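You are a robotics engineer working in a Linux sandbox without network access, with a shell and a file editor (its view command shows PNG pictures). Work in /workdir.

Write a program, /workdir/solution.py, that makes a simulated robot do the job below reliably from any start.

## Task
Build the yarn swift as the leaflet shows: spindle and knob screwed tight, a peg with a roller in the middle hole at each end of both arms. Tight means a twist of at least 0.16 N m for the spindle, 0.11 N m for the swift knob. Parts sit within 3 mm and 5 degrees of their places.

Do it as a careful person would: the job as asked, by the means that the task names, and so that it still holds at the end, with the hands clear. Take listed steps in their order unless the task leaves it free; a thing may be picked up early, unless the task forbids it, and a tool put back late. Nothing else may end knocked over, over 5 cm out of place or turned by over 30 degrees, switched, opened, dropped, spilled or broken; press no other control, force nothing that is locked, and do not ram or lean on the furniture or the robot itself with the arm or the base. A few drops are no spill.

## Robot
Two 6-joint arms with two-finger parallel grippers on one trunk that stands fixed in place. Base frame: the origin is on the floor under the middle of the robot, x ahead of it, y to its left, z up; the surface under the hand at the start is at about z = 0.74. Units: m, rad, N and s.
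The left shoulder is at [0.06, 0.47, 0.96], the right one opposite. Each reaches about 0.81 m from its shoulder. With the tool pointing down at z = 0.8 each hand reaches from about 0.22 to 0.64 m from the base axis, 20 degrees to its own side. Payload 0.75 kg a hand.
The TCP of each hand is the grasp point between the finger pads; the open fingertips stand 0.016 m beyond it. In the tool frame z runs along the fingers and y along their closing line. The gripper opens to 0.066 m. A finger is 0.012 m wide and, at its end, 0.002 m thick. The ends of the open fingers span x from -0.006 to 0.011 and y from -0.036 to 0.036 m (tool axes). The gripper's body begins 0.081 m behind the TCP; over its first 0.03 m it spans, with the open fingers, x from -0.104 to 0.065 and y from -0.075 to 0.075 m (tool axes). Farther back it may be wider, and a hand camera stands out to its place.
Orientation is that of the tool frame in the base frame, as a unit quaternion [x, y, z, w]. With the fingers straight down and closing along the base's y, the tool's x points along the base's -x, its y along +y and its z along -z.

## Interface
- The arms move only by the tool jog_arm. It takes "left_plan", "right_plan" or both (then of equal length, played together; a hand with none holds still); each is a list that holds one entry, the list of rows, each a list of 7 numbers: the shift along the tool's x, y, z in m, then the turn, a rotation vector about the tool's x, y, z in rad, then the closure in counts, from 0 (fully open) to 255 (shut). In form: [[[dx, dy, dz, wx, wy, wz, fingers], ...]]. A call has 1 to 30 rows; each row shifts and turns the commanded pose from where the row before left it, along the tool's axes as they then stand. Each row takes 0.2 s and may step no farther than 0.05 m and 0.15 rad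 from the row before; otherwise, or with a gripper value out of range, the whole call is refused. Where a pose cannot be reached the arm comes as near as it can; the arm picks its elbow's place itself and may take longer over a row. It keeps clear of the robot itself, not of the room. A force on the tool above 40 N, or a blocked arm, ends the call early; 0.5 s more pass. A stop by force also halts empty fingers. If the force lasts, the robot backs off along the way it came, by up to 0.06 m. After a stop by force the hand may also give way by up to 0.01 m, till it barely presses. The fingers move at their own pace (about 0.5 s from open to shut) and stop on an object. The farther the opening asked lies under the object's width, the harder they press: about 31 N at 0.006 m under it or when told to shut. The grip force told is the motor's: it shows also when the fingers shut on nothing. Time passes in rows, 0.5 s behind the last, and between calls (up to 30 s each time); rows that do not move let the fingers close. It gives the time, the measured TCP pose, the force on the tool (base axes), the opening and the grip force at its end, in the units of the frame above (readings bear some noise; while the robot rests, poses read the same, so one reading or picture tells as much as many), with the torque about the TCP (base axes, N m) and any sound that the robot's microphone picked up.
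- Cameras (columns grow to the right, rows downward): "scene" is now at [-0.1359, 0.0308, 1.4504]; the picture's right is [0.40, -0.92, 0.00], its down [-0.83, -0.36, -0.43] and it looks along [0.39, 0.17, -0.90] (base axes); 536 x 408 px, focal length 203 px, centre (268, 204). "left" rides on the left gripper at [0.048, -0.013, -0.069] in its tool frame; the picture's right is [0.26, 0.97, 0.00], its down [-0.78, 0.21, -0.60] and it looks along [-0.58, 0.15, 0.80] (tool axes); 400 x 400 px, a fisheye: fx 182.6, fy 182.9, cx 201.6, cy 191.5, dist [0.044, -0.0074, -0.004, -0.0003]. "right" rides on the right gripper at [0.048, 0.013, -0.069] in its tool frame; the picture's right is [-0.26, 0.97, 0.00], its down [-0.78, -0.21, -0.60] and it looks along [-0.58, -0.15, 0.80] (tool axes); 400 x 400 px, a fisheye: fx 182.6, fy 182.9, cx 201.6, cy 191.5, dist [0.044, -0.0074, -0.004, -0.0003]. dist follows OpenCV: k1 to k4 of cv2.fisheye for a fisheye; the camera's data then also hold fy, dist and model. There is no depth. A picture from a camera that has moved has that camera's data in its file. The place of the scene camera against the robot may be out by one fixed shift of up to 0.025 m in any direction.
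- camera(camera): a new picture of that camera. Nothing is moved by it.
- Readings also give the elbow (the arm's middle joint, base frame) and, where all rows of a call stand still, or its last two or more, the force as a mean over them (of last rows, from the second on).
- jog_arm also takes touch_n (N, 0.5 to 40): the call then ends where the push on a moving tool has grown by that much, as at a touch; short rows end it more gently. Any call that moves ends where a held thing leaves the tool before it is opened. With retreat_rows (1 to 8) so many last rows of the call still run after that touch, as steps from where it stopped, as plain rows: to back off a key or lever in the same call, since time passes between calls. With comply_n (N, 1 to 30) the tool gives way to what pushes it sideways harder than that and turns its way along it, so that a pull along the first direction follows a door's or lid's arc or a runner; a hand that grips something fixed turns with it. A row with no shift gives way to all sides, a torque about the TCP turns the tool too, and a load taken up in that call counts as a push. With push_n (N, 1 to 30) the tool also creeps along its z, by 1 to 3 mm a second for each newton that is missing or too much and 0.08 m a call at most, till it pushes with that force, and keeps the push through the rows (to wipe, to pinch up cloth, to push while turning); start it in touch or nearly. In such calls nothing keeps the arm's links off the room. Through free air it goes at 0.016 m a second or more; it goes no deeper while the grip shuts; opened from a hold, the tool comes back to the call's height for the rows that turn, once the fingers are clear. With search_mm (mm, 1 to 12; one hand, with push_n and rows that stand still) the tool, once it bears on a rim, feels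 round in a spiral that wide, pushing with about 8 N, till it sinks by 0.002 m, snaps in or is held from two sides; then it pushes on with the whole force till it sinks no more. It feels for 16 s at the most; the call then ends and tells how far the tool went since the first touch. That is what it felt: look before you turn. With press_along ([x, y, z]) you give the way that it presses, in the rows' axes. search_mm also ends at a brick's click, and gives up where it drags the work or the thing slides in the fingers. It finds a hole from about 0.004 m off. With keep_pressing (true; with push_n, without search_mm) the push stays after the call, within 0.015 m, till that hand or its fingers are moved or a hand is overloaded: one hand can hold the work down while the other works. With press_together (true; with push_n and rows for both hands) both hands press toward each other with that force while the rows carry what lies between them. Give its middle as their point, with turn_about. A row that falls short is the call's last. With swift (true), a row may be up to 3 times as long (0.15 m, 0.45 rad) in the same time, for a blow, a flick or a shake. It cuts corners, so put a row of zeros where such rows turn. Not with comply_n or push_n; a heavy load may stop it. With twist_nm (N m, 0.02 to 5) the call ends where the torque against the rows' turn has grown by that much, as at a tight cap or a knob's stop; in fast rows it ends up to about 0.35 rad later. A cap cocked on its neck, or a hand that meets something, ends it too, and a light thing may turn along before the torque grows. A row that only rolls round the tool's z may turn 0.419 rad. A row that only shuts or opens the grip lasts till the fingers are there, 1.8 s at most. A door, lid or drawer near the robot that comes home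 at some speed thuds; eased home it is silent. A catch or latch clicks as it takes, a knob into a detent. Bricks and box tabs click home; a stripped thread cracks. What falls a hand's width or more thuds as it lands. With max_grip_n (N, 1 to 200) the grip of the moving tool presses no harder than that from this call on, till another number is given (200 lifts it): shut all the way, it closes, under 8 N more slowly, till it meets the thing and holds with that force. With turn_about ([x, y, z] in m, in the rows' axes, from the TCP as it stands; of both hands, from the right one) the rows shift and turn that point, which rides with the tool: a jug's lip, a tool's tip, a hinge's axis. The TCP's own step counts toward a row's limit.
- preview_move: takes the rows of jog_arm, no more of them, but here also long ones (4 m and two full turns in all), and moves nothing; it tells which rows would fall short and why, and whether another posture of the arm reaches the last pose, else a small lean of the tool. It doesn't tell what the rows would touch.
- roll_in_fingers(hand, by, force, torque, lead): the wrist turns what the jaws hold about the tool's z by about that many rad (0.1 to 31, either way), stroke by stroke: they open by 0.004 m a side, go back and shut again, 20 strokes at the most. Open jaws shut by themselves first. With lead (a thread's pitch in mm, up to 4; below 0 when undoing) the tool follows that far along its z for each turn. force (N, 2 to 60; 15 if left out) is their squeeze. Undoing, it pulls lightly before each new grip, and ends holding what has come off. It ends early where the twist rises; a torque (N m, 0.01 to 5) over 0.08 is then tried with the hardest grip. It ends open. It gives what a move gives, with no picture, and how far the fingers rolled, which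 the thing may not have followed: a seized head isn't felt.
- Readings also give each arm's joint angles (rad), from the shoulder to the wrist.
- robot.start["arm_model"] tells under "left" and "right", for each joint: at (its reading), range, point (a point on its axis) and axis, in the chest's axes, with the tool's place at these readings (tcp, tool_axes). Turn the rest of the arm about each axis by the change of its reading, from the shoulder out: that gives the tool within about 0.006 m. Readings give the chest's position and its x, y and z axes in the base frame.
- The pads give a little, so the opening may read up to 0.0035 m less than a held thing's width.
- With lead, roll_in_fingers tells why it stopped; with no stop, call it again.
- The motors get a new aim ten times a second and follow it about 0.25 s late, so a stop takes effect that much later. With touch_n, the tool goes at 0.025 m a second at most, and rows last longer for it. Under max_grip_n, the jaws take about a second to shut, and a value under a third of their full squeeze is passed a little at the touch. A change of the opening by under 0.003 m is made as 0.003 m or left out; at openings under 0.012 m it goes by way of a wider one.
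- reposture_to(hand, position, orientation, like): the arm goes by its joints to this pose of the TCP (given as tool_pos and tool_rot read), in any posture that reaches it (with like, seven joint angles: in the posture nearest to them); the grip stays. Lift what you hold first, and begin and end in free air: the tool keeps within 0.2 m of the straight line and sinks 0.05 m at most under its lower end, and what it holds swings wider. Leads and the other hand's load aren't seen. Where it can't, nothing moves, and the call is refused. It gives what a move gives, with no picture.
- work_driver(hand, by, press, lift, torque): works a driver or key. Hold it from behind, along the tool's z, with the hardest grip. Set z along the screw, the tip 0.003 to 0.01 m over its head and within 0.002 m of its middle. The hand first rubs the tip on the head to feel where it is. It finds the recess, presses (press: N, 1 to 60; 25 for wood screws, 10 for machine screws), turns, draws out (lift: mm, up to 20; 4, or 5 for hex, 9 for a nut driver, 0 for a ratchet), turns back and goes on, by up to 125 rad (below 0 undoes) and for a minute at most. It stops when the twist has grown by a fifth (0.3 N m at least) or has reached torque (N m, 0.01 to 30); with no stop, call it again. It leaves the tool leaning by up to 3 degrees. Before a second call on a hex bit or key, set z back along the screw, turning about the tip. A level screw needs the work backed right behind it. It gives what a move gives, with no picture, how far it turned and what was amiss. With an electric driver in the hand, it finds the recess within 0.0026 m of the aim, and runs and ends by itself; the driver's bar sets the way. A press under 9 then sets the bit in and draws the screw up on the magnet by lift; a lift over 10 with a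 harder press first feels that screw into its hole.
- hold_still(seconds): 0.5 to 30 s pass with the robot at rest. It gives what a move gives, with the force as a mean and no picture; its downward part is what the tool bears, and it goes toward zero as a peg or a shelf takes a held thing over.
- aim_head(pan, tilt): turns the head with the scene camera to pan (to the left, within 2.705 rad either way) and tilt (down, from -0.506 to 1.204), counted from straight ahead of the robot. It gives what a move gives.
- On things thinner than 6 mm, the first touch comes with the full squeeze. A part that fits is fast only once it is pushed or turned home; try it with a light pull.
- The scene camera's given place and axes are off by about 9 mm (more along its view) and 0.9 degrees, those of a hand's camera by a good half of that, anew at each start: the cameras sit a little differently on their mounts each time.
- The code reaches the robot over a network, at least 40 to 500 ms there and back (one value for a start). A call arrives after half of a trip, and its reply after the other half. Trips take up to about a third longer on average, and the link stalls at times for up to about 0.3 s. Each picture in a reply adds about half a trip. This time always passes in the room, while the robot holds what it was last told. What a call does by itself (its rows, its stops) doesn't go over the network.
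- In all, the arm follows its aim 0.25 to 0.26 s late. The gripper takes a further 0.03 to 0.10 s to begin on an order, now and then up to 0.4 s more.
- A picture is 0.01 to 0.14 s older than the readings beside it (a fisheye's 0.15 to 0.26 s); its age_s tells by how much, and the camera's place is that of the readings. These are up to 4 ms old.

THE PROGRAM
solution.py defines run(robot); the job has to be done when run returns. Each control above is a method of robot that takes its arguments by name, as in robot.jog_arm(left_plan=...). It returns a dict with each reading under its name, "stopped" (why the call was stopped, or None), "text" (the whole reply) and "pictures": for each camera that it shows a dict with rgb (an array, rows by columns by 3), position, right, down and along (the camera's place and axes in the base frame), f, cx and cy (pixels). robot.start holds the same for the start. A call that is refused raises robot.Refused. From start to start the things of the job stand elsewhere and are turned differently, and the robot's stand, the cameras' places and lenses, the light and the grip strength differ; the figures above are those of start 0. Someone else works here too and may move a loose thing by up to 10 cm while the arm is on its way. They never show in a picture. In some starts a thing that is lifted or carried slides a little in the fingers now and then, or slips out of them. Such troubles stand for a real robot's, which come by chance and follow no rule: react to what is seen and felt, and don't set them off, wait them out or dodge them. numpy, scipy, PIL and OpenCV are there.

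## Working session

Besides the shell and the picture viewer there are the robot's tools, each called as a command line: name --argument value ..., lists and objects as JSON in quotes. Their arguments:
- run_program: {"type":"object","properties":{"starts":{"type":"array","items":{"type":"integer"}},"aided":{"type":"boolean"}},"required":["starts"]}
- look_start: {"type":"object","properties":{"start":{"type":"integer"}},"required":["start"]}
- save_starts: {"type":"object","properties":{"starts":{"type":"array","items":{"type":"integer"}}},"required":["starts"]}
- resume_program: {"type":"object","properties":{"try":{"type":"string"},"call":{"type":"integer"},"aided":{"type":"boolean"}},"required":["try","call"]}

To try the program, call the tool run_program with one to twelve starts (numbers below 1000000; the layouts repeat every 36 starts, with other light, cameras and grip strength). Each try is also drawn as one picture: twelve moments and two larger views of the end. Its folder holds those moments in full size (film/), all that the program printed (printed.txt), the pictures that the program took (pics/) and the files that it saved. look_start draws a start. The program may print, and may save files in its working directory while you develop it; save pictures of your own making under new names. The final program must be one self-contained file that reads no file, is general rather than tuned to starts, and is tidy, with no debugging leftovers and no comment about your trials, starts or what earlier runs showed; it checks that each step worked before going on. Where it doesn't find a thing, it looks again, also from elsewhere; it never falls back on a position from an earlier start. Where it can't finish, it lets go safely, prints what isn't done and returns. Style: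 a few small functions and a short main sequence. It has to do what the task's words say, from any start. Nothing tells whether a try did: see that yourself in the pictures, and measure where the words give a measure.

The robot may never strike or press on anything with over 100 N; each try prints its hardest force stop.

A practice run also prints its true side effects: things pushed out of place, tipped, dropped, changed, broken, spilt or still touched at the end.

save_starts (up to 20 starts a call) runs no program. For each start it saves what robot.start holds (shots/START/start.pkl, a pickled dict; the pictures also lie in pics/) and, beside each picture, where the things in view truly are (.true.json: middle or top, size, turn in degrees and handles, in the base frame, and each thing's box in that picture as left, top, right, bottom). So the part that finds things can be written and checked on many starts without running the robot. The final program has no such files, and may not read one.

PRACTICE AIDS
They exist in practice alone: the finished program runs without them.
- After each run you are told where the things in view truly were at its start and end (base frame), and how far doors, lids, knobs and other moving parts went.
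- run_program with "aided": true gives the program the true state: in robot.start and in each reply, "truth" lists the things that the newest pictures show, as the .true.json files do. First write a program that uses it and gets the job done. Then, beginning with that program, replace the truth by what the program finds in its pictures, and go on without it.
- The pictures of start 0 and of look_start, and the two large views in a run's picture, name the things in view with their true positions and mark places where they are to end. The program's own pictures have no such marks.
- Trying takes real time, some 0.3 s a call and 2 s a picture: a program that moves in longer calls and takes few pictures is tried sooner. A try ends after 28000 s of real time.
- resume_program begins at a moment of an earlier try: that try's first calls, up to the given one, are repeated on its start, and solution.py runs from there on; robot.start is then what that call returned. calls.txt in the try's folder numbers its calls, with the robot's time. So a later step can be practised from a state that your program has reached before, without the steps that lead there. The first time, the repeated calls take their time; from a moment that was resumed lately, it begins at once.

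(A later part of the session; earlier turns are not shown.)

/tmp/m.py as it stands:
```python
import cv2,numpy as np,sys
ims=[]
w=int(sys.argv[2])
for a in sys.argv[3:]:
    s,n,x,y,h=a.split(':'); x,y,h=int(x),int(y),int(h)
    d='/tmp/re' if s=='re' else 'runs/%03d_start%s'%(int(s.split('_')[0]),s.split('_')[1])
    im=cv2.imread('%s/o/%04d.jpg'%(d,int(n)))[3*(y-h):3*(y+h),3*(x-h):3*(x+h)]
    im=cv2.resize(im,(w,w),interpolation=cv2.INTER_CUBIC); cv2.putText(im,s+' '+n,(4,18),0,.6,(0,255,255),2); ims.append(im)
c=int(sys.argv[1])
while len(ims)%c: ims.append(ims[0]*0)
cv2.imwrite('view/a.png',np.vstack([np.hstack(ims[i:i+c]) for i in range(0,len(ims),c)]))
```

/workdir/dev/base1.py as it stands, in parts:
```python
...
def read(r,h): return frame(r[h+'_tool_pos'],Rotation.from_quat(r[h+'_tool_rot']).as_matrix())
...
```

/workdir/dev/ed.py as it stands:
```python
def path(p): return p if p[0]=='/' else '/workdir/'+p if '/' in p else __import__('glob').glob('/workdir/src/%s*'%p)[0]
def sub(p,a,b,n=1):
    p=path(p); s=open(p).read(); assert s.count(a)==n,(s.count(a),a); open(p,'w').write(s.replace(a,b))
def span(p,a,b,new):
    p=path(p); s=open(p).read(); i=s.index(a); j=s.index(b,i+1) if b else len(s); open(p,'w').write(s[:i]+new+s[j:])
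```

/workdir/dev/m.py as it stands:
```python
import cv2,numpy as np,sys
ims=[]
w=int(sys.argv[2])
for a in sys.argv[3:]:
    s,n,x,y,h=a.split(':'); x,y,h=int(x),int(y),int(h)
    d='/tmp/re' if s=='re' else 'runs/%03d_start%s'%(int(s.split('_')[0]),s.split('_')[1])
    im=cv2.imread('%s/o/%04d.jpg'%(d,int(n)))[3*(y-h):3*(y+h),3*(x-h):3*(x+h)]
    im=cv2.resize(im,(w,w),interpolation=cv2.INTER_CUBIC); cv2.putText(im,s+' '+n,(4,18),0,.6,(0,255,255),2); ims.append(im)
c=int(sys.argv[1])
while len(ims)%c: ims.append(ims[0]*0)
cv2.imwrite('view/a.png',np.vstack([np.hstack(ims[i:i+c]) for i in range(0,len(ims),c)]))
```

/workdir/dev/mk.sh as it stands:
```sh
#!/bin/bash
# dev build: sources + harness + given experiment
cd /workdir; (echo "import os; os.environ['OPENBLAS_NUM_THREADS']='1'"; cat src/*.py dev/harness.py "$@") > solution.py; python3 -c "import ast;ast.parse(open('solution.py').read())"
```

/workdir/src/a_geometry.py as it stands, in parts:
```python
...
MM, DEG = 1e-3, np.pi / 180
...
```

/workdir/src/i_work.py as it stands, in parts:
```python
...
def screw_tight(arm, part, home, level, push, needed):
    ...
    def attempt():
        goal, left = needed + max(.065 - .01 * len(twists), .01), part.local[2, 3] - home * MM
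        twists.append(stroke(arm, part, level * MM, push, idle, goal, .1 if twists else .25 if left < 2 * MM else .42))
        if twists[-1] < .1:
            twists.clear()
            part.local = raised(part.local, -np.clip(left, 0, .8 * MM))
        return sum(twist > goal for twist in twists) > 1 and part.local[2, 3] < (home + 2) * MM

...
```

run_program --starts '[142,178]' --aided true

```text
start 142: the program ran to its end; ended at 785 s after 413 calls; force stops 0; side effects: none; picture: runs/043_start142/film.png
truly, at the start (base frame, m): swift base middle [0.498, 0.135, 0.75], turned -55.0 degrees; cross foot middle [0.593, 0.346, 0.75], turned -4.0 degrees; riser sleeve middle [0.319, 0.006, 0.75], turned -78.0 degrees; thrust washer middle [0.43, -0.086, 0.744], turned -33.0 degrees; pale arm middle [0.519, 0.407, 0.75], turned -2.0 degrees; red arm middle [0.504, 0.477, 0.75], turned -1.0 degrees; top washer middle [0.289, -0.092, 0.744], turned 101.0 degrees; wooden peg middle [0.621, -0.156, 0.786], turned -119.0 degrees; yarn roller middle [0.357, -0.122, 0.765], turned -75.0 degrees; wooden peg middle [0.599, -0.195, 0.786], turned -119.0 degrees; yarn roller middle [0.431, -0.226, 0.765], turned -68.0 degrees; wooden peg middle [0.577, -0.235, 0.786], turned -119.0 degrees; yarn roller middle [0.477, -0.327, 0.765], turned -107.0 degrees; wooden peg middle [0.556, -0.274, 0.786], turned -119.0 degrees; yarn roller middle [0.359, -0.323, 0.765], turned -102.0 degrees; spindle middle [0.731, -0.181, 0.751], turned -123.0 degrees
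truly, at the end (base frame, m): swift base middle [0.428, 0.134, 0.75], turned -114.0 degrees; cross foot middle [0.428, 0.134, 0.75], turned -22.0 degrees; riser sleeve middle [0.319, 0.006, 0.75], turned -78.0 degrees; thrust washer middle [0.43, -0.086, 0.744], turned -33.0 degrees; pale arm middle [0.519, 0.407, 0.75], turned -2.0 degrees; red arm middle [0.504, 0.477, 0.75], turned -1.0 degrees; top washer middle [0.289, -0.092, 0.744], turned 101.0 degrees; wooden peg middle [0.621, -0.155, 0.786], turned -120.0 degrees; yarn roller middle [0.357, -0.122, 0.765], turned -75.0 degrees; wooden peg middle [0.6, -0.194, 0.786], turned -120.0 degrees; yarn roller middle [0.431, -0.226, 0.765], turned -68.0 degrees; wooden peg middle [0.579, -0.234, 0.787], turned -116.0 degrees; yarn roller middle [0.477, -0.327, 0.765], turned -107.0 degrees; wooden peg middle [0.557, -0.273, 0.786], turned -121.0 degrees; yarn roller middle [0.359, -0.323, 0.765], turned -102.0 degrees; spindle middle [0.428, 0.134, 0.794], turned -125.0 degrees

start 178: the program ran to its end; ended at 907 s after 561 calls; force stops 0; side effects: none; picture: runs/043_start178/film.png
truly, at the start (base frame, m): swift base middle [0.498, 0.135, 0.75], turned -55.0 degrees; cross foot middle [0.593, 0.346, 0.75], turned -4.0 degrees; riser sleeve middle [0.319, 0.006, 0.75], turned -78.0 degrees; thrust washer middle [0.43, -0.086, 0.744], turned -33.0 degrees; pale arm middle [0.519, 0.407, 0.75], turned -2.0 degrees; red arm middle [0.504, 0.477, 0.75], turned -1.0 degrees; top washer middle [0.289, -0.092, 0.744], turned 101.0 degrees; wooden peg middle [0.621, -0.156, 0.786], turned -119.0 degrees; yarn roller middle [0.357, -0.122, 0.765], turned -75.0 degrees; wooden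 peg middle [0.599, -0.195, 0.786], turned -119.0 degrees; yarn roller middle [0.431, -0.226, 0.765], turned -68.0 degrees; wooden peg middle [0.577, -0.235, 0.786], turned -119.0 degrees; yarn roller middle [0.477, -0.327, 0.765], turned -107.0 degrees; wooden peg middle [0.556, -0.274, 0.786], turned -119.0 degrees; yarn roller middle [0.359, -0.323, 0.765], turned -102.0 degrees; spindle middle [0.731, -0.181, 0.751], turned -123.0 degrees
truly, at the end (base frame, m): swift base middle [0.425, 0.134, 0.75], turned -122.0 degrees; cross foot middle [0.425, 0.134, 0.75], turned -31.0 degrees; riser sleeve middle [0.319, 0.006, 0.75], turned -78.0 degrees; thrust washer middle [0.43, -0.086, 0.744], turned -33.0 degrees; pale arm middle [0.519, 0.407, 0.75], turned -2.0 degrees; red arm middle [0.504, 0.477, 0.75], turned -1.0 degrees; top washer middle [0.289, -0.092, 0.744], turned 101.0 degrees; wooden peg middle [0.621, -0.157, 0.786], turned -126.0 degrees; yarn roller middle [0.357, -0.122, 0.765], turned -75.0 degrees; wooden peg middle [0.599, -0.196, 0.786], turned -125.0 degrees; yarn roller middle [0.431, -0.226, 0.765], turned -68.0 degrees; wooden peg middle [0.577, -0.235, 0.787], turned -117.0 degrees; yarn roller middle [0.477, -0.327, 0.765], turned -107.0 degrees; wooden peg middle [0.555, -0.275, 0.786], turned -122.0 degrees; yarn roller middle [0.359, -0.323, 0.765], turned -102.0 degrees; spindle middle [0.425, 0.134, 0.794], turned -112.0 degrees
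FAILED it does not come out right
```

```bash
cd /workdir && W=900 python3 dev/sm.py 43; grep -n "route\|STROKE\|PLACED\|GRIP\|SHIFT\|NOT SEEN\|TROUBLE" runs/043_start178/log.txt | cut -d: -f2- | cut -c1-170 | tail -48
```

```text
== 142 0:|SURVEY 44:miss [spindle]*17 80:miss [spindle, peg block] 83:|CROSS 126:retry foot 143:|SPINDLE 178:ns spindle*4 233:W105/0.8/0. s*4 T0.22 T0.23 413:FINISHED real 766 t=785
== 178 0:|SURVEY 44:miss [spindle, knob]*4 52:miss [spindle]*13 80:miss [spindle, peg block] 83:|CROSS 135:|SPINDLE 169:ns spindle*4 225:W122/1.1/0. s*4 T0.26 T0.27 T0.26 T0.30 T0.26 T0.23 T0.22 T0.21 T0.27 T0.25 T0.34 T0.37 T0.31 T0.32 T0.30 T0.27 561:FAILED it does not come out right t=906
[83 196] route swift base 0.285 stop 0 left pitch -10.0 width 28.0
[94 215] GRIP swift base 27.2
[106 229] PLACED swift base [-0.7  0.7  0.   0.  -0.   0.1]
[106 229] route cross foot 0.47 stop 0 left pitch -10.0 width 28.0
[116 246] GRIP cross foot 27.2
[134 272] PLACED cross foot [ 0.   0.   0.3 -0.  -0.1 -0.3]
[135 272] route spindle 1000.0 stop 0 left pitch 0.0 width 28.0
[135 272] route spindle 1000.0 stop 0 left pitch 0.0 width 28.0
[135 272] route spindle 11.232 stop 38 right pitch -115.0 width 8.0
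[135 272] route peg block 0.843 stop 0 right pitch 20.0 width 60.0
[145 304] GRIP peg block 59.7
[157 322] PLACED peg block [ 0.  -0.9  0.  -0.   0.  -0.1]
[157 322] route spindle 11.486 stop 8 right pitch -115.0 width 8.0
[167 341] GRIP spindle 6.6
[169 343] NOT SEEN spindle 4.949 [0.0, 0.0, 0.0]
[172 352] NOT SEEN spindle 0.0 [0.0, 0.0, 0.0]
[174 355] NOT SEEN spindle 0.0 [0.0, 0.0, 0.0]
[181 362] PLACED spindle [-0.9 -3.8 -0.4  0.3  0.2 -0.7]
[181 362] route spindle 5.184 stop 24 left pitch 102.0 width 28.0
[193 388] GRIP spindle 26.9
[206 405] PLACED spindle [-1.1  1.   0.2 -0.2 -0.1 -0.1]
[206 405] route spindle 3.747 stop 0 left pitch -55.0 width 28.0
[217 427] GRIP spindle 26.9
[225 446] NOT SEEN spindle 6.531 [0.0, 0.0, 0.0]
[238 464] PLACED spindle [ 0.5 -0.3 -0.5 -0.  -0.4 -0.3]
[238 464] route peg block 0.836 stop 0 right pitch 20.0 width 60.0
[248 482] GRIP peg block 59.8
[259 499] PLACED peg block [ 0.7  0.3 -0.   0.   0.   0.1]
[279 531] STROKE spindle 7.067 turned 5.04 idle 0.06 best 0.0 [-0.2 -1.  11.8] 23.484 27.0
[299 562] STROKE spindle 6.382 turned 5.04 idle 0.05 best 0.0 [ 0.  -0.2 12.6] 23.307 27.0
[319 594] STROKE spindle 6.056 turned 5.04 idle 0.04 best 0.0 [ 1.9 -1.8 12.3] 24.209 26.9
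[339 625] STROKE spindle 5.788 turned 5.04 idle 0.05 best 0.0 [ 1.5 -1.3 12.8] 24.061 26.9
[373 671] STROKE spindle 4.052 turned 4.92 idle 0.05 best 0.255 [-0.5 -2.   9.4] 22.748 26.9
[389 696] STROKE spindle 4.425 turned 0.2 idle 0.05 best 0.265 [-2.5  1.5  9.2] 24.005 26.9
[404 715] STROKE spindle 4.522 turned 0.2 idle 0.05 best 0.26 [ 0.  -0.9  7.4] 22.845 26.9
[419 733] STROKE spindle 4.312 turned 0.2 idle 0.05 best 0.3 [-1.2 -0.3  8.3] 23.543 26.9
[434 751] STROKE spindle 4.362 turned 0.2 idle 0.05 best 0.263 [-2.2  0.9  8. ] 22.866 26.9
[449 769] STROKE spindle 4.272 turned 0.2 idle 0.05 best 0.23 [-1.1  0.2  7.3] 23.303 26.9
[460 783] STROKE spindle 4.274 turned 0.1 idle 0.05 best 0.223 [-2.1  1.1  8.2] 24.846 26.9
[471 796] STROKE spindle 4.066 turned 0.1 idle 0.05 best 0.215 [ 0.2 -1.4  7.9] 23.968 27.0
[482 811] STROKE spindle 4.132 turned 0.1 idle 0.05 best 0.265 [-0.4 -1.2  8.3] 23.129 27.0
[493 824] STROKE spindle 4.289 turned 0.1 idle 0.05 best 0.247 [-1.2  0.3  7.6] 24.239 26.9
[504 837] STROKE spindle 4.521 turned 0.1 idle 0.05 best 0.338 [-0.3 -0.4  9.5] 24.742 26.9
[515 851] STROKE spindle 4.447 turned 0.1 idle 0.05 best 0.367 [-0.9  0.1  4.6] 22.413 26.9
[526 864] STROKE spindle 4.39 turned 0.1 idle 0.05 best 0.313 [-2.4  0.6  7.1] 23.917 26.9
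[537 877] STROKE spindle 4.521 turned 0.1 idle 0.05 best 0.32 [ 0.6 -1.6  9. ] 24.502 26.9
[548 891] STROKE spindle 4.461 turned 0.1 idle 0.05 best 0.302 [-2.5  0.7  8.6] 23.982 26.9
[559 905] STROKE spindle 4.572 turned 0.1 idle 0.05 best 0.273 [-2.8  1.   9.5] 23.943 26.9
```

```bash
cd /workdir && ls runs/043_start178/o | tr '\n' ' ' | cut -c500-1400; H=30 dev/l 43 178 40 84 | cut -c1-200; grep "^\[3[78][0-9] " runs/043_start178/log.txt | cut -c1-300 | head
```

```text
.jpg 0163.jpg 0169.jpg 0172.jpg 0174.jpg 0181.jpg 0186.jpg 0189.jpg 0195.jpg 0197.jpg 0199.jpg 0206.jpg 0210.jpg 0213.jpg 0219.jpg 0222.jpg 0225.jpg 0227.jpg 0229.jpg 0231.jpg 0238.jpg 0241.jpg 0244.jpg 0250.jpg 0252.jpg 0254.jpg 0259.jpg 0263.jpg 0265.jpg 0285.jpg 0305.jpg 0325.jpg 0345.jpg 0379.jpg 0394.jpg 0409.jpg 0424.jpg 0439.jpg 0454.jpg 0465.jpg 0476.jpg 0487.jpg 0498.jpg 0509.jpg 0520.jpg 0531.jpg 0542.jpg 0553.jpg 
[44 108] MISSING ['spindle', 'swift knob']
[46 111] MISSING ['spindle', 'swift knob']
[48 115] MISSING ['spindle', 'swift knob']
[50 120] MISSING ['spindle', 'swift knob']
[52 126] MISSING ['spindle']
[54 129] MISSING ['spindle']
[57 138] MISSING ['spindle']
[59 143] MISSING ['spindle']
[61 147] MISSING ['spindle']
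[63 153] MISSING ['spindle']
[65 157] MISSING ['spindle']
[67 161] MISSING ['spindle']
[69 166] MISSING ['spindle']
[71 169] MISSING ['spindle']
[73 174] MISSING ['spindle']
[75 179] MISSING ['spindle']
[77 184] MISSING ['spindle']
[80 192] MISSING ['spindle', 'peg block']
[83 196] CHECKPOINT after survey
[83 196] STEP lay_cross real 178
[83 196] SITE 0.009 [420. 127.1 740. -0. -0. -110. ]
[83 196] route swift base 0.285 stop 0 left pitch -10.0 width 28.0
[371 669] CALL hold_still {'seconds': 0.5} None 
[372 670] CALL hold_still {'seconds': 0.5} None 
[373 671] CALL hold_still {'seconds': 0.5} None 
[373 671] twist -2.32 0.255 [-0.5 -2.   9.4] 22.748
[373 671] STROKE spindle 4.052 turned 4.92 idle 0.05 best 0.255 [-0.5 -2.   9.4] 22.748 26.9
[378 684] approach [-0.1  1.  -0.1  0.3  0.1  0.3]
[379 684] SEEN base:241/0.56 foot:204/0.53 pale:103/1.00 red:146/1.00 spindle:137/0.95
[379 684]   wobble [0.9 0.2 0.8 0.  0.2 0.6] cpu 0.233
[380 687] approach [ 1.1 -0.5  0.3 -0.4 -0.   0. ]
[383 690] CALL hold_still {'seconds': 0.5} None 
```

```bash
cd /workdir && python3 dev/m.py 3 600 43_178:169:200:200:200 43_178:174:200:200:200 43_178:225:200:200:200 43_178:394:200:160:100 43_178:79:200:200:200 43_178:83:200:200:200 2>&1 | tail -1; ls runs/043_start178/o | sed -n 30,42p | tr '\n' ' '
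```

```text
TypeError: 'NoneType' object is not subscriptable
0065.jpg 0067.jpg 0069.jpg 0077.jpg 0080.jpg 0082.jpg 0087.jpg 0090.jpg 0096.jpg 0098.jpg 0100.jpg 0106.jpg 0109.jpg 
```

```bash
cd /workdir && python3 dev/m.py 3 600 43_178:169:200:200:200 43_178:174:200:200:200 43_178:225:200:200:200 43_178:394:200:160:100 43_178:80:200:200:200 43_178:82:200:200:200 2>&1 | tail -1; grep "SPOT spindle" runs/043_start*/log.txt | cut -c1-200
```

```text
runs/043_start142/log.txt:[82 207] SPOT spindle [0.43, 0.35, 0.34] 34.271 0.976 [ 733. -171.  749.] [0.97, 0.99] True
runs/043_start178/log.txt:[82 196] SPOT spindle [0.47, 0.42, 0.37] 32.421 0.807 [ 733. -172.  749.] [0.96, 0.97] True
```

View /workdir/view/a.png

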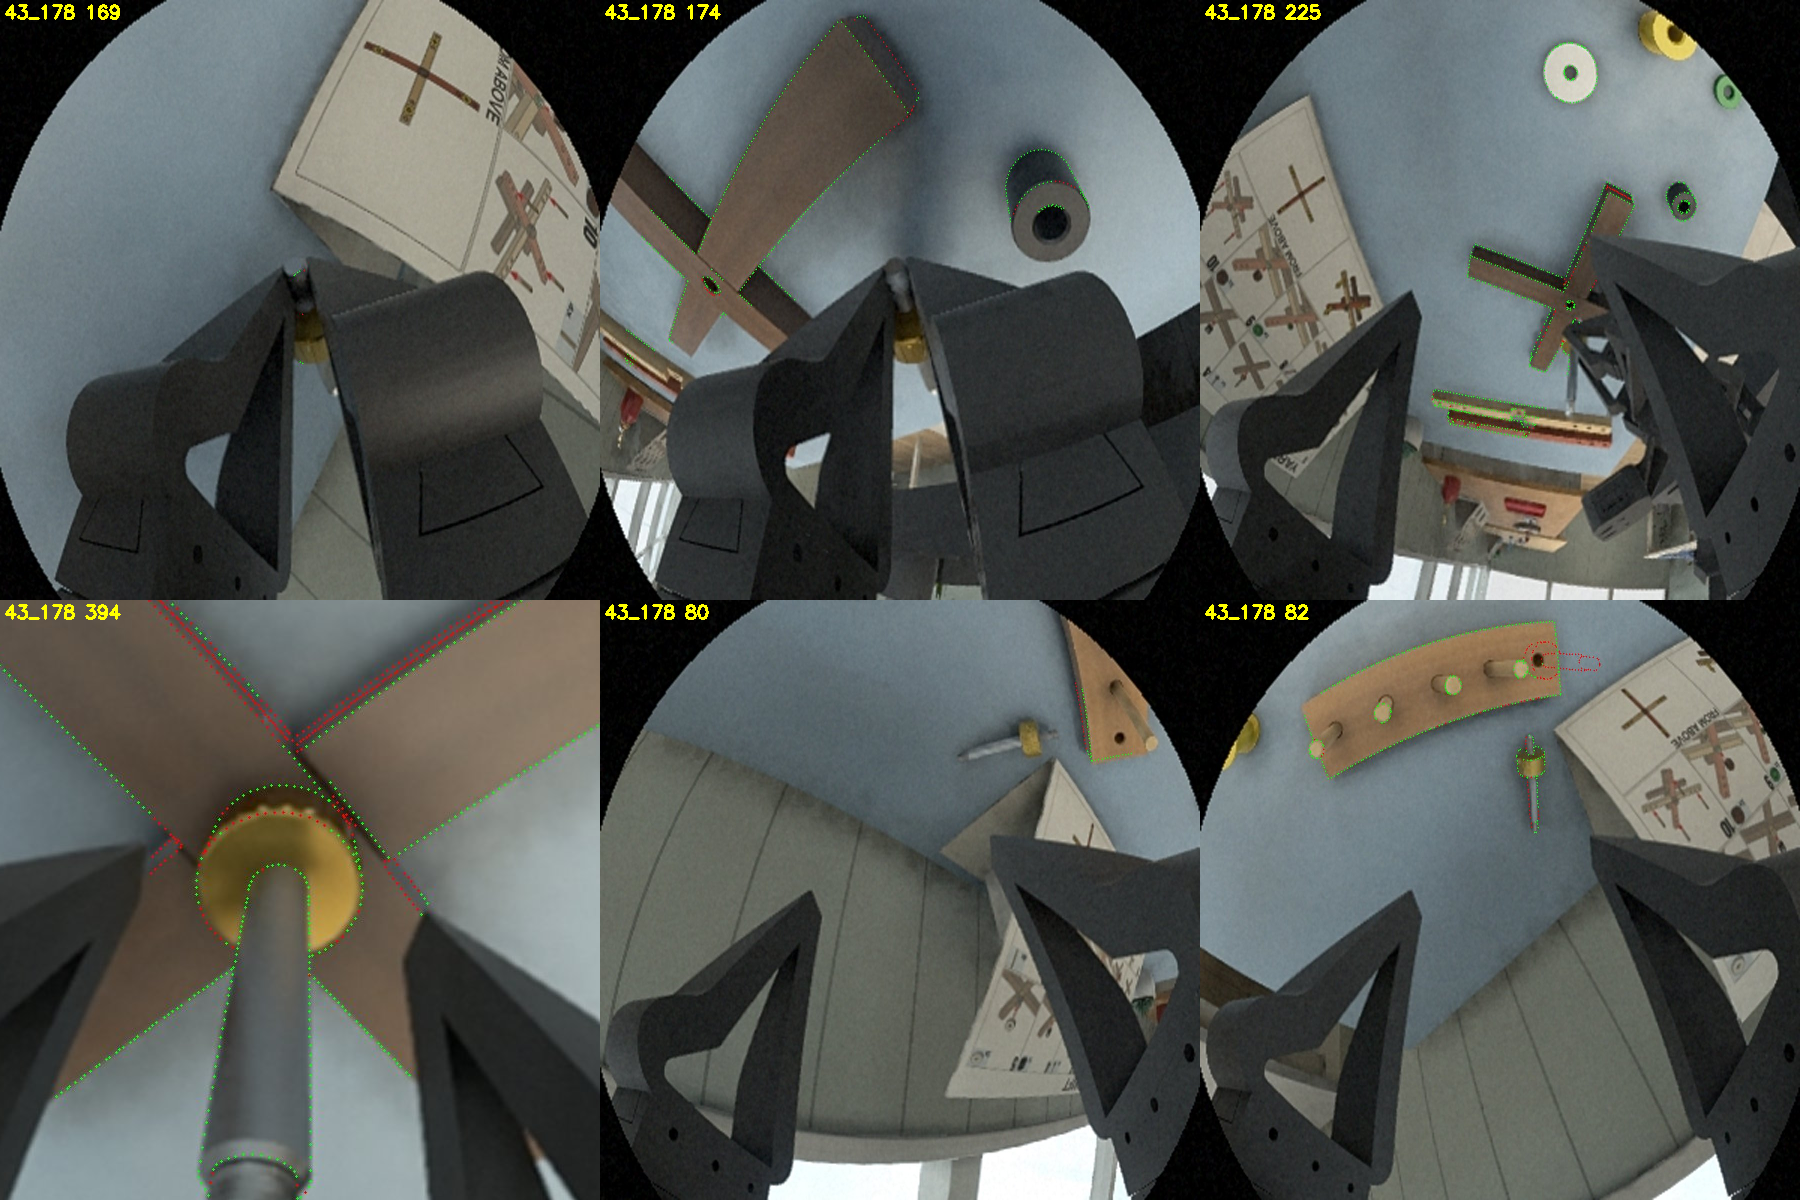

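```bash
cd /workdir && cat > /tmp/e.py <<'E'
exec(open('/workdir/dev/ed.py').read())
sub('i_',"part.local[2, 3] < (home + 2) * MM","part.local[2, 3] < (home + min(len(twists), 4)) * MM")
E
python3 /tmp/e.py && bash dev/mk.sh
```

```text
(no output)
```

run_program --starts '[145,146,147,148,149,150,151,152]' --aided true

```text
start 145: the program ran to its end; ended at 2042 s after 1204 calls; force stops 0; side effects: none; picture: runs/044_start145/film.png
truly, at the start (base frame, m): swift base middle [0.378, 0.127, 0.75], turned -2.0 degrees; cross foot middle [0.529, 0.287, 0.75], turned 62.0 degrees; riser sleeve middle [0.421, -0.24, 0.75], turned -114.0 degrees; thrust washer middle [0.545, 0.031, 0.744], turned -179.0 degrees; pale arm middle [0.518, 0.518, 0.75], turned 2.0 degrees; red arm middle [0.455, 0.593, 0.75], turned -3.0 degrees; top washer middle [0.323, -0.176, 0.744], turned 158.0 degrees; wooden peg middle [0.565, -0.145, 0.786], turned -85.0 degrees; yarn roller middle [0.401, 0.004, 0.765], turned -3.0 degrees; wooden peg middle [0.569, -0.19, 0.786], turned -85.0 degrees; yarn roller middle [0.474, -0.016, 0.765], turned 18.0 degrees; wooden peg middle [0.573, -0.235, 0.786], turned -85.0 degrees; yarn roller middle [0.281, -0.121, 0.765], turned -85.0 degrees; wooden peg middle [0.577, -0.28, 0.786], turned -85.0 degrees; yarn roller middle [0.492, -0.111, 0.765], turned -73.0 degrees; spindle middle [0.556, 0.039, 0.753], turned 168.0 degrees
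truly, at the end (base frame, m): swift base middle [0.394, 0.175, 0.75], turned -117.0 degrees; cross foot middle [0.394, 0.175, 0.75], turned -27.0 degrees; pale arm middle [0.394, 0.175, 0.814], turned -120.0 degrees; red arm middle [0.394, 0.175, 0.814], turned -31.0 degrees; wooden peg middle [0.319, 0.045, 0.851], turned -27.0 degrees; yarn roller middle [0.319, 0.044, 0.849], turned -49.0 degrees; yarn roller middle [0.523, 0.098, 0.849], turned 122.0 degrees; wooden peg middle [0.469, 0.306, 0.851], turned 138.0 degrees; yarn roller middle [0.265, 0.253, 0.849], turned 161.0 degrees; wooden peg middle [0.265, 0.252, 0.851], turned -117.0 degrees; yarn roller middle [0.469, 0.306, 0.849], turned 124.0 degrees; swift knob middle [0.394, 0.175, 0.844], turned -155.0 degrees; peg block middle [0.565, -0.194, 0.751], turned -85.0 degrees

start 146: the program ran to its end; ended at 2296 s after 1336 calls; force stops 0; side effects: none; picture: runs/044_start146/film.png
truly, at the start (base frame, m): swift base middle [0.306, 0.098, 0.75], turned 77.0 degrees; cross foot middle [0.403, 0.408, 0.75], turned 25.0 degrees; riser sleeve middle [0.5, 0.238, 0.75], turned 156.0 degrees; thrust washer middle [0.338, -0.202, 0.744], turned 155.0 degrees; pale arm middle [0.49, 0.575, 0.75], turned 1.0 degrees; red arm middle [0.518, 0.694, 0.75], turned 20.0 degrees; top washer middle [0.63, -0.079, 0.744], turned 82.0 degrees; wooden peg middle [0.534, -0.083, 0.786], turned -89.0 degrees; yarn roller middle [0.395, -0.016, 0.765], turned 64.0 degrees; wooden peg middle [0.535, -0.128, 0.786], turned -89.0 degrees; yarn roller middle [0.319, -0.1, 0.765], turned -75.0 degrees; wooden peg middle [0.535, -0.173, 0.786], turned -89.0 degrees; yarn roller middle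 [0.459, -0.104, 0.765], turned -75.0 degrees; wooden peg middle [0.536, -0.218, 0.786], turned -89.0 degrees; yarn roller middle [0.422, -0.243, 0.765], turned -57.0 degrees; spindle middle [0.497, 0.067, 0.751], turned 62.0 degrees
truly, at the end (base frame, m): swift base middle [0.396, 0.113, 0.75], turned 29.0 degrees; cross foot middle [0.396, 0.113, 0.75], turned -60.0 degrees; pale arm middle [0.396, 0.113, 0.814], turned 27.0 degrees; red arm middle [0.396, 0.113, 0.814], turned -63.0 degrees; wooden peg middle [0.263, 0.045, 0.851], turned -93.0 degrees; yarn roller middle [0.263, 0.045, 0.849], turned 76.0 degrees; wooden peg middle [0.465, -0.021, 0.851], turned 58.0 degrees; yarn roller middle [0.53, 0.182, 0.849], turned 115.0 degrees; yarn roller middle [0.465, -0.021, 0.849], turned 8.0 degrees; wooden peg middle [0.328, 0.246, 0.851], turned -156.0 degrees; yarn roller middle [0.328, 0.247, 0.849], turned -120.0 degrees; swift knob middle [0.396, 0.113, 0.844], turned -174.0 degrees; peg block middle [0.53, -0.13, 0.751], turned -90.0 degrees

start 147: the program ran to its end; ended at 2001 s after 1206 calls; force stops 0; side effects: none; picture: runs/044_start147/film.png
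truly, at the start (base frame, m): swift base middle [0.278, 0.27, 0.75], turned 77.0 degrees; cross foot middle [0.482, 0.277, 0.75], turned 65.0 degrees; riser sleeve middle [0.339, -0.23, 0.75], turned 134.0 degrees; thrust washer middle [0.381, -0.307, 0.744], turned 164.0 degrees; pale arm middle [0.428, 0.495, 0.75], turned 9.0 degrees; red arm middle [0.395, 0.664, 0.75], turned 8.0 degrees; top washer middle [0.418, -0.24, 0.744], turned 38.0 degrees; wooden peg middle [0.505, -0.009, 0.786], turned -83.0 degrees; yarn roller middle [0.4, 0.098, 0.765], turned -104.0 degrees; wooden peg middle [0.51, -0.053, 0.786], turned -83.0 degrees; yarn roller middle [0.34, -0.038, 0.765], turned -106.0 degrees; wooden peg middle [0.515, -0.098, 0.786], turned -83.0 degrees; yarn roller middle [0.372, -0.107, 0.765], turned -66.0 degrees; wooden peg middle [0.52, -0.143, 0.786], turned -83.0 degrees; yarn roller middle [0.312, -0.116, 0.765], turned -79.0 degrees; spindle middle [0.417, -0.006, 0.751], turned 162.0 degrees
truly, at the end (base frame, m): swift base middle [0.398, 0.248, 0.75], turned -120.0 degrees; cross foot middle [0.398, 0.248, 0.75], turned -29.0 degrees; pale arm middle [0.397, 0.249, 0.814], turned -122.0 degrees; red arm middle [0.397, 0.249, 0.814], turned -32.0 degrees; top washer middle [0.397, 0.249, 0.828], turned 86.0 degrees; wooden peg middle [0.318, 0.122, 0.851], turned -45.0 degrees; yarn roller middle [0.318, 0.122, 0.849], turned -117.0 degrees; yarn roller middle [0.27, 0.329, 0.849], turned 156.0 degrees; wooden peg middle [0.477, 0.375, 0.851], turned 136.0 degrees; yarn roller middle [0.477, 0.375, 0.849], turned 171.0 degrees; yarn roller middle [0.524, 0.168, 0.849], turned 29.0 degrees; spindle middle [0.398, 0.248, 0.794],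 turned 56.0 degrees; swift knob middle [0.398, 0.248, 0.844], turned -142.0 degrees; peg block middle [0.506, -0.062, 0.751], turned -83.0 degrees

start 148: the program ran to its end; ended at 2652 s after 1524 calls; force stops 0; side effects: none; picture: runs/044_start148/film.png
truly, at the start (base frame, m): swift base middle [0.51, 0.313, 0.75], turned -119.0 degrees; cross foot middle [0.333, 0.541, 0.75], turned -176.0 degrees; riser sleeve middle [0.358, 0.385, 0.75], turned -13.0 degrees; thrust washer middle [0.34, 0.268, 0.744], turned 106.0 degrees; pale arm middle [0.401, 0.681, 0.75], turned 9.0 degrees; red arm middle [0.358, 0.84, 0.75], turned 163.0 degrees; top washer middle [0.283, -0.146, 0.744], turned 71.0 degrees; wooden peg middle [0.485, 0.063, 0.786], turned -81.0 degrees; yarn roller middle [0.301, 0.103, 0.765], turned -101.0 degrees; wooden peg middle [0.492, 0.018, 0.786], turned -81.0 degrees; yarn roller middle [0.394, 0.158, 0.765], turned -99.0 degrees; wooden peg middle [0.499, -0.026, 0.786], turned -81.0 degrees; yarn roller middle [0.324, -0.01, 0.765], turned -68.0 degrees; wooden peg middle [0.506, -0.07, 0.786], turned -81.0 degrees; yarn roller middle [0.407, -0.05, 0.765], turned -113.0 degrees; spindle middle [0.612, 0.119, 0.751], turned -68.0 degrees
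truly, at the end (base frame, m): swift base middle [0.399, 0.281, 0.75], turned -127.0 degrees; cross foot middle [0.399, 0.281, 0.75], turned 144.0 degrees; riser sleeve middle [0.399, 0.281, 0.786], turned -46.0 degrees; thrust washer middle [0.399, 0.281, 0.8], turned 134.0 degrees; pale arm middle [0.399, 0.281, 0.814], turned 52.0 degrees; red arm middle [0.399, 0.281, 0.814], turned 142.0 degrees; top washer middle [0.399, 0.281, 0.828], turned -45.0 degrees; wooden peg middle [0.306, 0.163, 0.851], turned -87.0 degrees; yarn roller middle [0.517, 0.188, 0.849], turned 30.0 degrees; yarn roller middle [0.307, 0.163, 0.849], turned 0.0 degrees; yarn roller middle [0.281, 0.373, 0.849], turned -153.0 degrees; yarn roller middle [0.491, 0.399, 0.849], turned 74.0 degrees; spindle middle [0.399, 0.281, 0.794], turned 120.0 degrees; swift knob middle [0.399, 0.281, 0.844], turned -59.0 degrees

start 149: the program ran to its end; ended at 932 s after 502 calls; force stops 0; side effects: swift lower is still touched; picture: runs/044_start149/film.png
truly, at the start (base frame, m): swift base middle [0.334, 0.255, 0.75], turned 39.0 degrees; cross foot middle [0.384, 0.443, 0.75], turned 158.0 degrees; riser sleeve middle [0.564, 0.302, 0.75], turned 31.0 degrees; thrust washer middle [0.46, -0.082, 0.744], turned 82.0 degrees; pale arm middle [0.364, 0.578, 0.75], turned 11.0 degrees; red arm middle [0.324, 0.782, 0.75], turned 37.0 degrees; top washer middle [0.326, -0.169, 0.744], turned -114.0 degrees; wooden peg middle [0.57, 0.008, 0.786], turned -84.0 degrees; yarn roller middle [0.435, 0.083, 0.765], turned -66.0 degrees; wooden peg middle [0.575, -0.037, 0.786], turned -84.0 degrees; yarn roller middle [0.247, 0.071, 0.765], turned -97.0 degrees;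 wooden peg middle [0.579, -0.081, 0.786], turned -84.0 degrees; yarn roller middle [0.241, -0.071, 0.765], turned -101.0 degrees; wooden peg middle [0.584, -0.126, 0.786], turned -84.0 degrees; yarn roller middle [0.367, -0.086, 0.765], turned -53.0 degrees; spindle middle [0.605, 0.061, 0.751], turned -30.0 degrees
truly, at the end (base frame, m): swift base middle [0.405, 0.164, 0.75], turned -111.0 degrees; cross foot middle [0.405, 0.164, 0.75], turned 160.0 degrees; thrust washer middle [0.406, 0.164, 0.8], turned 146.0 degrees; pale arm middle [0.367, 0.579, 0.933], turned 11.0 degrees; red arm middle [0.324, 0.782, 0.75], turned 37.0 degrees; top washer middle [0.299, 0.063, 0.744], turned 143.0 degrees; wooden peg middle [0.57, 0.008, 0.786], turned -84.0 degrees; yarn roller middle [0.483, 0.482, 0.765], turned -22.0 degrees; wooden peg middle [0.575, -0.037, 0.786], turned -84.0 degrees; yarn roller middle [0.247, 0.071, 0.765], turned -97.0 degrees; wooden peg middle [0.579, -0.081, 0.786], turned -84.0 degrees; yarn roller middle [0.241, -0.071, 0.765], turned -101.0 degrees; wooden peg middle [0.584, -0.126, 0.786], turned -84.0 degrees; yarn roller middle [0.367, -0.086, 0.765], turned -53.0 degrees; spindle middle [0.405, 0.164, 0.794], turned 137.0 degrees; swift knob middle [0.277, 0.003, 0.75], turned -98.0 degrees
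FAILED too much trouble

start 150: the program ran to its end; ended at 2420 s after 1450 calls; force stops 0; side effects: none; picture: runs/044_start150/film.png
truly, at the start (base frame, m): swift base middle [0.451, 0.187, 0.75], turned 179.0 degrees; cross foot middle [0.4, 0.39, 0.75], turned 159.0 degrees; riser sleeve middle [0.26, 0.1, 0.75], turned -47.0 degrees; thrust washer middle [0.386, 0.257, 0.744], turned -148.0 degrees; pale arm middle [0.417, 0.596, 0.75], turned 2.0 degrees; red arm middle [0.356, 0.738, 0.75], turned 0.0 degrees; top washer middle [0.375, -0.252, 0.744], turned -104.0 degrees; wooden peg middle [0.495, -0.016, 0.786], turned -54.0 degrees; yarn roller middle [0.227, 0.001, 0.765], turned -3.0 degrees; wooden peg middle [0.521, -0.052, 0.786], turned -54.0 degrees; yarn roller middle [0.35, 0.012, 0.765], turned -100.0 degrees; wooden peg middle [0.547, -0.089, 0.786], turned -54.0 degrees; yarn roller middle [0.318, -0.057, 0.765], turned -51.0 degrees; wooden peg middle [0.573, -0.125, 0.786], turned -54.0 degrees; yarn roller middle [0.238, -0.089, 0.765], turned -90.0 degrees; spindle middle [0.503, 0.054, 0.751], turned 34.0 degrees
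truly, at the end (base frame, m): swift base middle [0.397, 0.205, 0.75], turned 68.0 degrees; cross foot middle [0.397, 0.205, 0.75], turned 158.0 degrees; pale arm middle [0.397, 0.205, 0.814], turned -123.0 degrees; red arm middle [0.398, 0.205, 0.814], turned -33.0 degrees; wooden peg middle [0.316, 0.08, 0.851], turned -26.0 degrees; yarn roller middle [0.523, 0.122, 0.849], turned 174.0 degrees; yarn roller middle [0.316, 0.08, 0.849], turned -111.0 degrees; yarn roller middle [0.272, 0.288, 0.849], turned 167.0 degrees; wooden peg middle [0.272, 0.288, 0.851], turned -133.0 degrees; yarn roller middle [0.48, 0.331, 0.849], turned 117.0 degrees; spindle middle [0.397, 0.205, 0.794], turned -179.0 degrees; swift knob middle [0.397, 0.205, 0.844], turned 159.0 degrees; peg block middle [0.518, -0.057, 0.751], turned -55.0 degrees; succulent middle [0.694, 0.792, 0.792], turned -75.0 degrees; yarn swift leaflet middle [0.704, 0.349, 0.873], turned -84.0 degrees

start 151: the program ran to its end; ended at 1915 s after 1190 calls; force stops 0; side effects: none; picture: runs/044_start151/film.png
truly, at the start (base frame, m): swift base middle [0.578, 0.231, 0.75], turned -177.0 degrees; cross foot middle [0.561, 0.431, 0.75], turned -166.0 degrees; riser sleeve middle [0.294, -0.087, 0.75], turned 81.0 degrees; thrust washer middle [0.396, -0.009, 0.744], turned 87.0 degrees; pale arm middle [0.601, 0.584, 0.75], turned -5.0 degrees; red arm middle [0.543, 0.684, 0.75], turned -5.0 degrees; top washer middle [0.462, 0.03, 0.744], turned -128.0 degrees; wooden peg middle [0.549, -0.075, 0.786], turned -109.0 degrees; yarn roller middle [0.536, 0.133, 0.765], turned -127.0 degrees; wooden peg middle [0.534, -0.117, 0.786], turned -109.0 degrees; yarn roller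 middle [0.571, 0.05, 0.765], turned -63.0 degrees; wooden peg middle [0.518, -0.16, 0.786], turned -109.0 degrees; yarn roller middle [0.433, -0.096, 0.765], turned -88.0 degrees; wooden peg middle [0.503, -0.202, 0.786], turned -109.0 degrees; yarn roller middle [0.355, -0.106, 0.765], turned -64.0 degrees; spindle middle [0.564, -0.032, 0.796], turned -109.0 degrees
truly, at the end (base frame, m): swift base middle [0.392, 0.153, 0.75], turned -117.0 degrees; cross foot middle [0.393, 0.153, 0.75], turned 153.0 degrees; riser sleeve middle [0.393, 0.154, 0.786], turned 145.0 degrees; pale arm middle [0.392, 0.154, 0.814], turned -118.0 degrees; red arm middle [0.392, 0.154, 0.814], turned 151.0 degrees; top washer middle [0.392, 0.154, 0.828], turned 83.0 degrees; wooden peg middle [0.322, 0.021, 0.851], turned -72.0 degrees; yarn roller middle [0.322, 0.022, 0.849], turned -124.0 degrees; wooden peg middle [0.525, 0.082, 0.851], turned 33.0 degrees; yarn roller middle [0.462, 0.285, 0.849], turned 160.0 degrees; yarn roller middle [0.261, 0.226, 0.849], turned -160.0 degrees; yarn roller middle [0.525, 0.081, 0.849], turned 23.0 degrees; spindle middle [0.392, 0.153, 0.794], turned -37.0 degrees; swift knob middle [0.392, 0.153, 0.844], turned -28.0 degrees; peg block middle [0.529, -0.124, 0.751], turned -111.0 degrees

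start 152: the program ran to its end; ended at 1978 s after 1203 calls; force stops 0; side effects: none; picture: runs/044_start152/film.png
truly, at the start (base frame, m): swift base middle [0.343, 0.38, 0.75], turned 174.0 degrees; cross foot middle [0.405, 0.516, 0.75], turned -162.0 degrees; riser sleeve middle [0.542, 0.232, 0.75], turned -8.0 degrees; thrust washer middle [0.431, -0.204, 0.744], turned 17.0 degrees; pale arm middle [0.382, 0.652, 0.75], turned -2.0 degrees; red arm middle [0.398, 0.823, 0.75], turned -13.0 degrees; top washer middle [0.354, 0.154, 0.744], turned -66.0 degrees; wooden peg middle [0.434, 0.043, 0.786], turned -86.0 degrees; yarn roller middle [0.39, 0.238, 0.765], turned 32.0 degrees; wooden peg middle [0.437, -0.001, 0.786], turned -86.0 degrees; yarn roller middle [0.459, 0.151, 0.765], turned -99.0 degrees; wooden peg middle [0.441, -0.046, 0.786], turned -86.0 degrees; yarn roller middle [0.333, 0.062, 0.765], turned -90.0 degrees; wooden peg middle [0.444, -0.091, 0.786], turned -86.0 degrees; yarn roller middle [0.279, -0.123, 0.765], turned -76.0 degrees; spindle middle [0.537, 0.129, 0.751], turned 147.0 degrees
truly, at the end (base frame, m): swift base middle [0.401, 0.281, 0.75], turned -144.0 degrees; cross foot middle [0.401, 0.281, 0.75], turned 127.0 degrees; thrust washer middle [0.402, 0.281, 0.8], turned 103.0 degrees; pale arm middle [0.401, 0.281, 0.814], turned 35.0 degrees; red arm middle [0.401, 0.281, 0.814], turned -55.0 degrees; top washer middle [0.401, 0.281, 0.828], turned 64.0 degrees; wooden peg middle [0.279, 0.194, 0.851], turned -105.0 degrees; yarn roller middle [0.524, 0.368, 0.849], turned -167.0 degrees; yarn roller middle [0.315, 0.405, 0.849], turned 134.0 degrees; wooden peg middle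 [0.524, 0.368, 0.851], turned 92.0 degrees; yarn roller middle [0.279, 0.194, 0.849], turned -79.0 degrees; yarn roller middle [0.487, 0.157, 0.849], turned 32.0 degrees; spindle middle [0.401, 0.281, 0.794], turned -74.0 degrees; swift knob middle [0.401, 0.281, 0.844], turned 87.0 degrees; yarn swift leaflet middle [0.702, 0.412, 0.873], turned -94.0 degrees; peg block middle [0.437, 0.003, 0.751], turned -85.0 degrees
```

```bash
cd /workdir; W=1200 python3 dev/sm.py 44 | sed -E 's/ [0-9]+:W[0-9./-]+//g; s/ [0-9]+:P-?[01]\.[0-9]*//g'; H=24 dev/l 44 149 470 502 | cut -c1-170; H=14 dev/l 44 150 1420 1450 | cut -c1-170
```

```text
== 145 0:|SURVEY 45:|CROSS 99:|SPINDLE 122:miss [pale arm] s*4 T0.27 T0.24 310:|ARMS 539:|KNOB s*7 T0.24 T0.22 763:|PEGS 998:|ROLLERS 1204:FINISHED real 2979 t=2042
== 146 0:|SURVEY 45:|CROSS 145:retry foot*2 172:|SPINDLE 191:shift spindle s*4 T0.24*2 357:|ARMS 604:|KNOB s*7 T0.18 T0.19 843:|PEGS 1023:P5.1 1121:|ROLLERS 1336:FINISHED real 3236 t=2296
== 147 0:|SURVEY 45:|CROSS 63:ns base 97:|SPINDLE 120:miss [roller] s*4 T0.23 T0.27 T0.24 313:|ARMS 377:ns thrust 377:!thrust lost 378:miss [thrust] 536:|KNOB s*7 T0.27 T0.23 770:|PEGS 1000:|ROLLERS 1089:stir2 1172:shift roller 1206:FINISHED real 2957 t=2000
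== 148 0:|SURVEY 45:|CROSS 117:stir2 123:|SPINDLE 123:miss [spindle] 126:miss [spindle, peg block] 169:ns spindle T0.11 s*4 T0.23 T0.25 462:|ARMS 664:|KNOB s*7 T0.18 T0.27 1088:|PEGS 1311:|ROLLERS 1446:ns peg 1524:FINISHED real 4118 t=2651
== 149 0:|SURVEY 45:|CROSS 123:|SPINDLE 158:!stopped in row 8 (left hand): held thing 162:miss [spindle] 179:shift spindle*2 s*4 T0.26*2 345:|ARMS 488:shift pale 488:!no free way for hand*11 502:FAILED too much trouble t=932
== 150 0:|SURVEY 45:|CROSS 85:ns base 92:miss [peg block] 95:miss [base] 109:!stopped in row 8 (left hand): held thing 113:miss [foot] 143:|SPINDLE 156:!stopped in row 4 (left hand): held thing 160:miss [spindle] T0.10 s*4 T0.23 T0.26 T0.33 529:|ARMS 656:shift pale 730:|KNOB s*7 T0.25 T0.34 972:|PEGS 999:ns peg 1190:ns peg 1220:|ROLLERS 1450:FINISHED real 3340 t=2420
== 151 0:|SURVEY 45:|CROSS 76:ns foot 76:!foot lost 77:miss [foot] 114:|SPINDLE 130:ns spindle s*4 T0.25 T0.24 284:|ARMS 499:|KNOB s*7 T0.19 T0.25 715:|PEGS 980:|ROLLERS 1116:shift roller 1190:FINISHED real 2780 t=1914
== 152 0:|SURVEY 44:miss [spindle]*2 49:|CROSS 145:|SPINDLE 186:ns spindle s*4 T0.25 T0.28 339:|ARMS 410:shift thrust 523:|KNOB s*7 T0.26 T0.25 778:|PEGS 994:|ROLLERS 1203:FINISHED real 3005 t=1977
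[470 869] sink 0 -0.86 [0.7 -1.1 -0. -0.1 0. -0.1] [-2. -5.7 1.1]
[475 875] PLACED swift knob [0.2 -1.3 -0. 0. -0. -0.3]
[475 875] CHECKPOINT done swift knob
[475 875] route pale arm 0.04 stop 0 left pitch 0.0 width 28.0
[483 892] at grasp [-2.8 -0. 7.6]
[484 893] at grasp [-1.2 0.3 2.5]
[485 894] at grasp [-0.7 0.7 -0. ]
[486 896] GRIP pale arm 27.3
[488 898] SHIFTED pale arm 319.195 [0.45, 0.64]
[488 898] TROUBLE no free way for the hand
[490 903] TROUBLE no free way for the hand
[492 906] TROUBLE no free way for the hand
[494 910] TROUBLE no free way for the hand
[496 914] TROUBLE no free way for the hand
[497 918] TROUBLE no free way for the hand
[498 920] TROUBLE no free way for the hand
[499 923] TROUBLE no free way for the hand
[500 926] TROUBLE no free way for the hand
[501 929] TROUBLE no free way for the hand
[502 932] TROUBLE no free way for the hand
[502 932] FAILED too much trouble
[1422 2377] WATCHED -0.639 [1, 2, 0] 45.494 0.641 [0.1 -0.1 1.1 0.1 -1. -0. ]
[1429 2388] LINE UP [-0.1 -3.2 103.9] [0.7 0.3 0.6]
[1431 2391] LINE UP [-0.7 -1.4 81. ] [0.3 0. 0.2]
[1433 2394] LINE UP [-0.7 -0.1 72.9] [0. 0.1 -0.1]
[1434 2397] sink 0 64.098 [-0. -0. 0. -0. 0.2 0. ] [0.2 1.2 2. ]
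[1435 2399] sink 0 55.494 [0.3 0.2 0. -0. 0. 0.3] [0.3 -0.4 2.2]
[1436 2400] sink 0 47.485 [0.3 0.3 0. -0. 0. 0.1] [-0.1 1.8 1.4]
[1437 2402] sink 0 39.175 [0.6 0.2 0. 0. 0.1 -0.3] [0.9 0.1 2.1]
[1438 2404] sink 0 30.661 [0.7 0.2 0. -0.1 0. -0.3] [0.6 0. 1.5]
[1439 2405] sink 0 21.75 [0.3 1. 0. -0.2 -0.2 0. ] [-0.4 -0.1 2.4]
[1440 2406] sink 0 13.24 [-0.5 1.3 0. -0. -0. 0.2] [0.2 0.1 1.1]
[1441 2408] sink 0 4.229 [-1.1 1.5 0. -0.1 -0. 0.3] [-1. 0.8 2.6]
[1442 2409] sink 0 -0.186 [-0.5 1.3 0. -0.2 0. 0.3] [-0.9 -0.8 1.5]
[1447 2414] PLACED yarn roller [0.1 0.1 -0.2 0.4 -0. 0.3]
```

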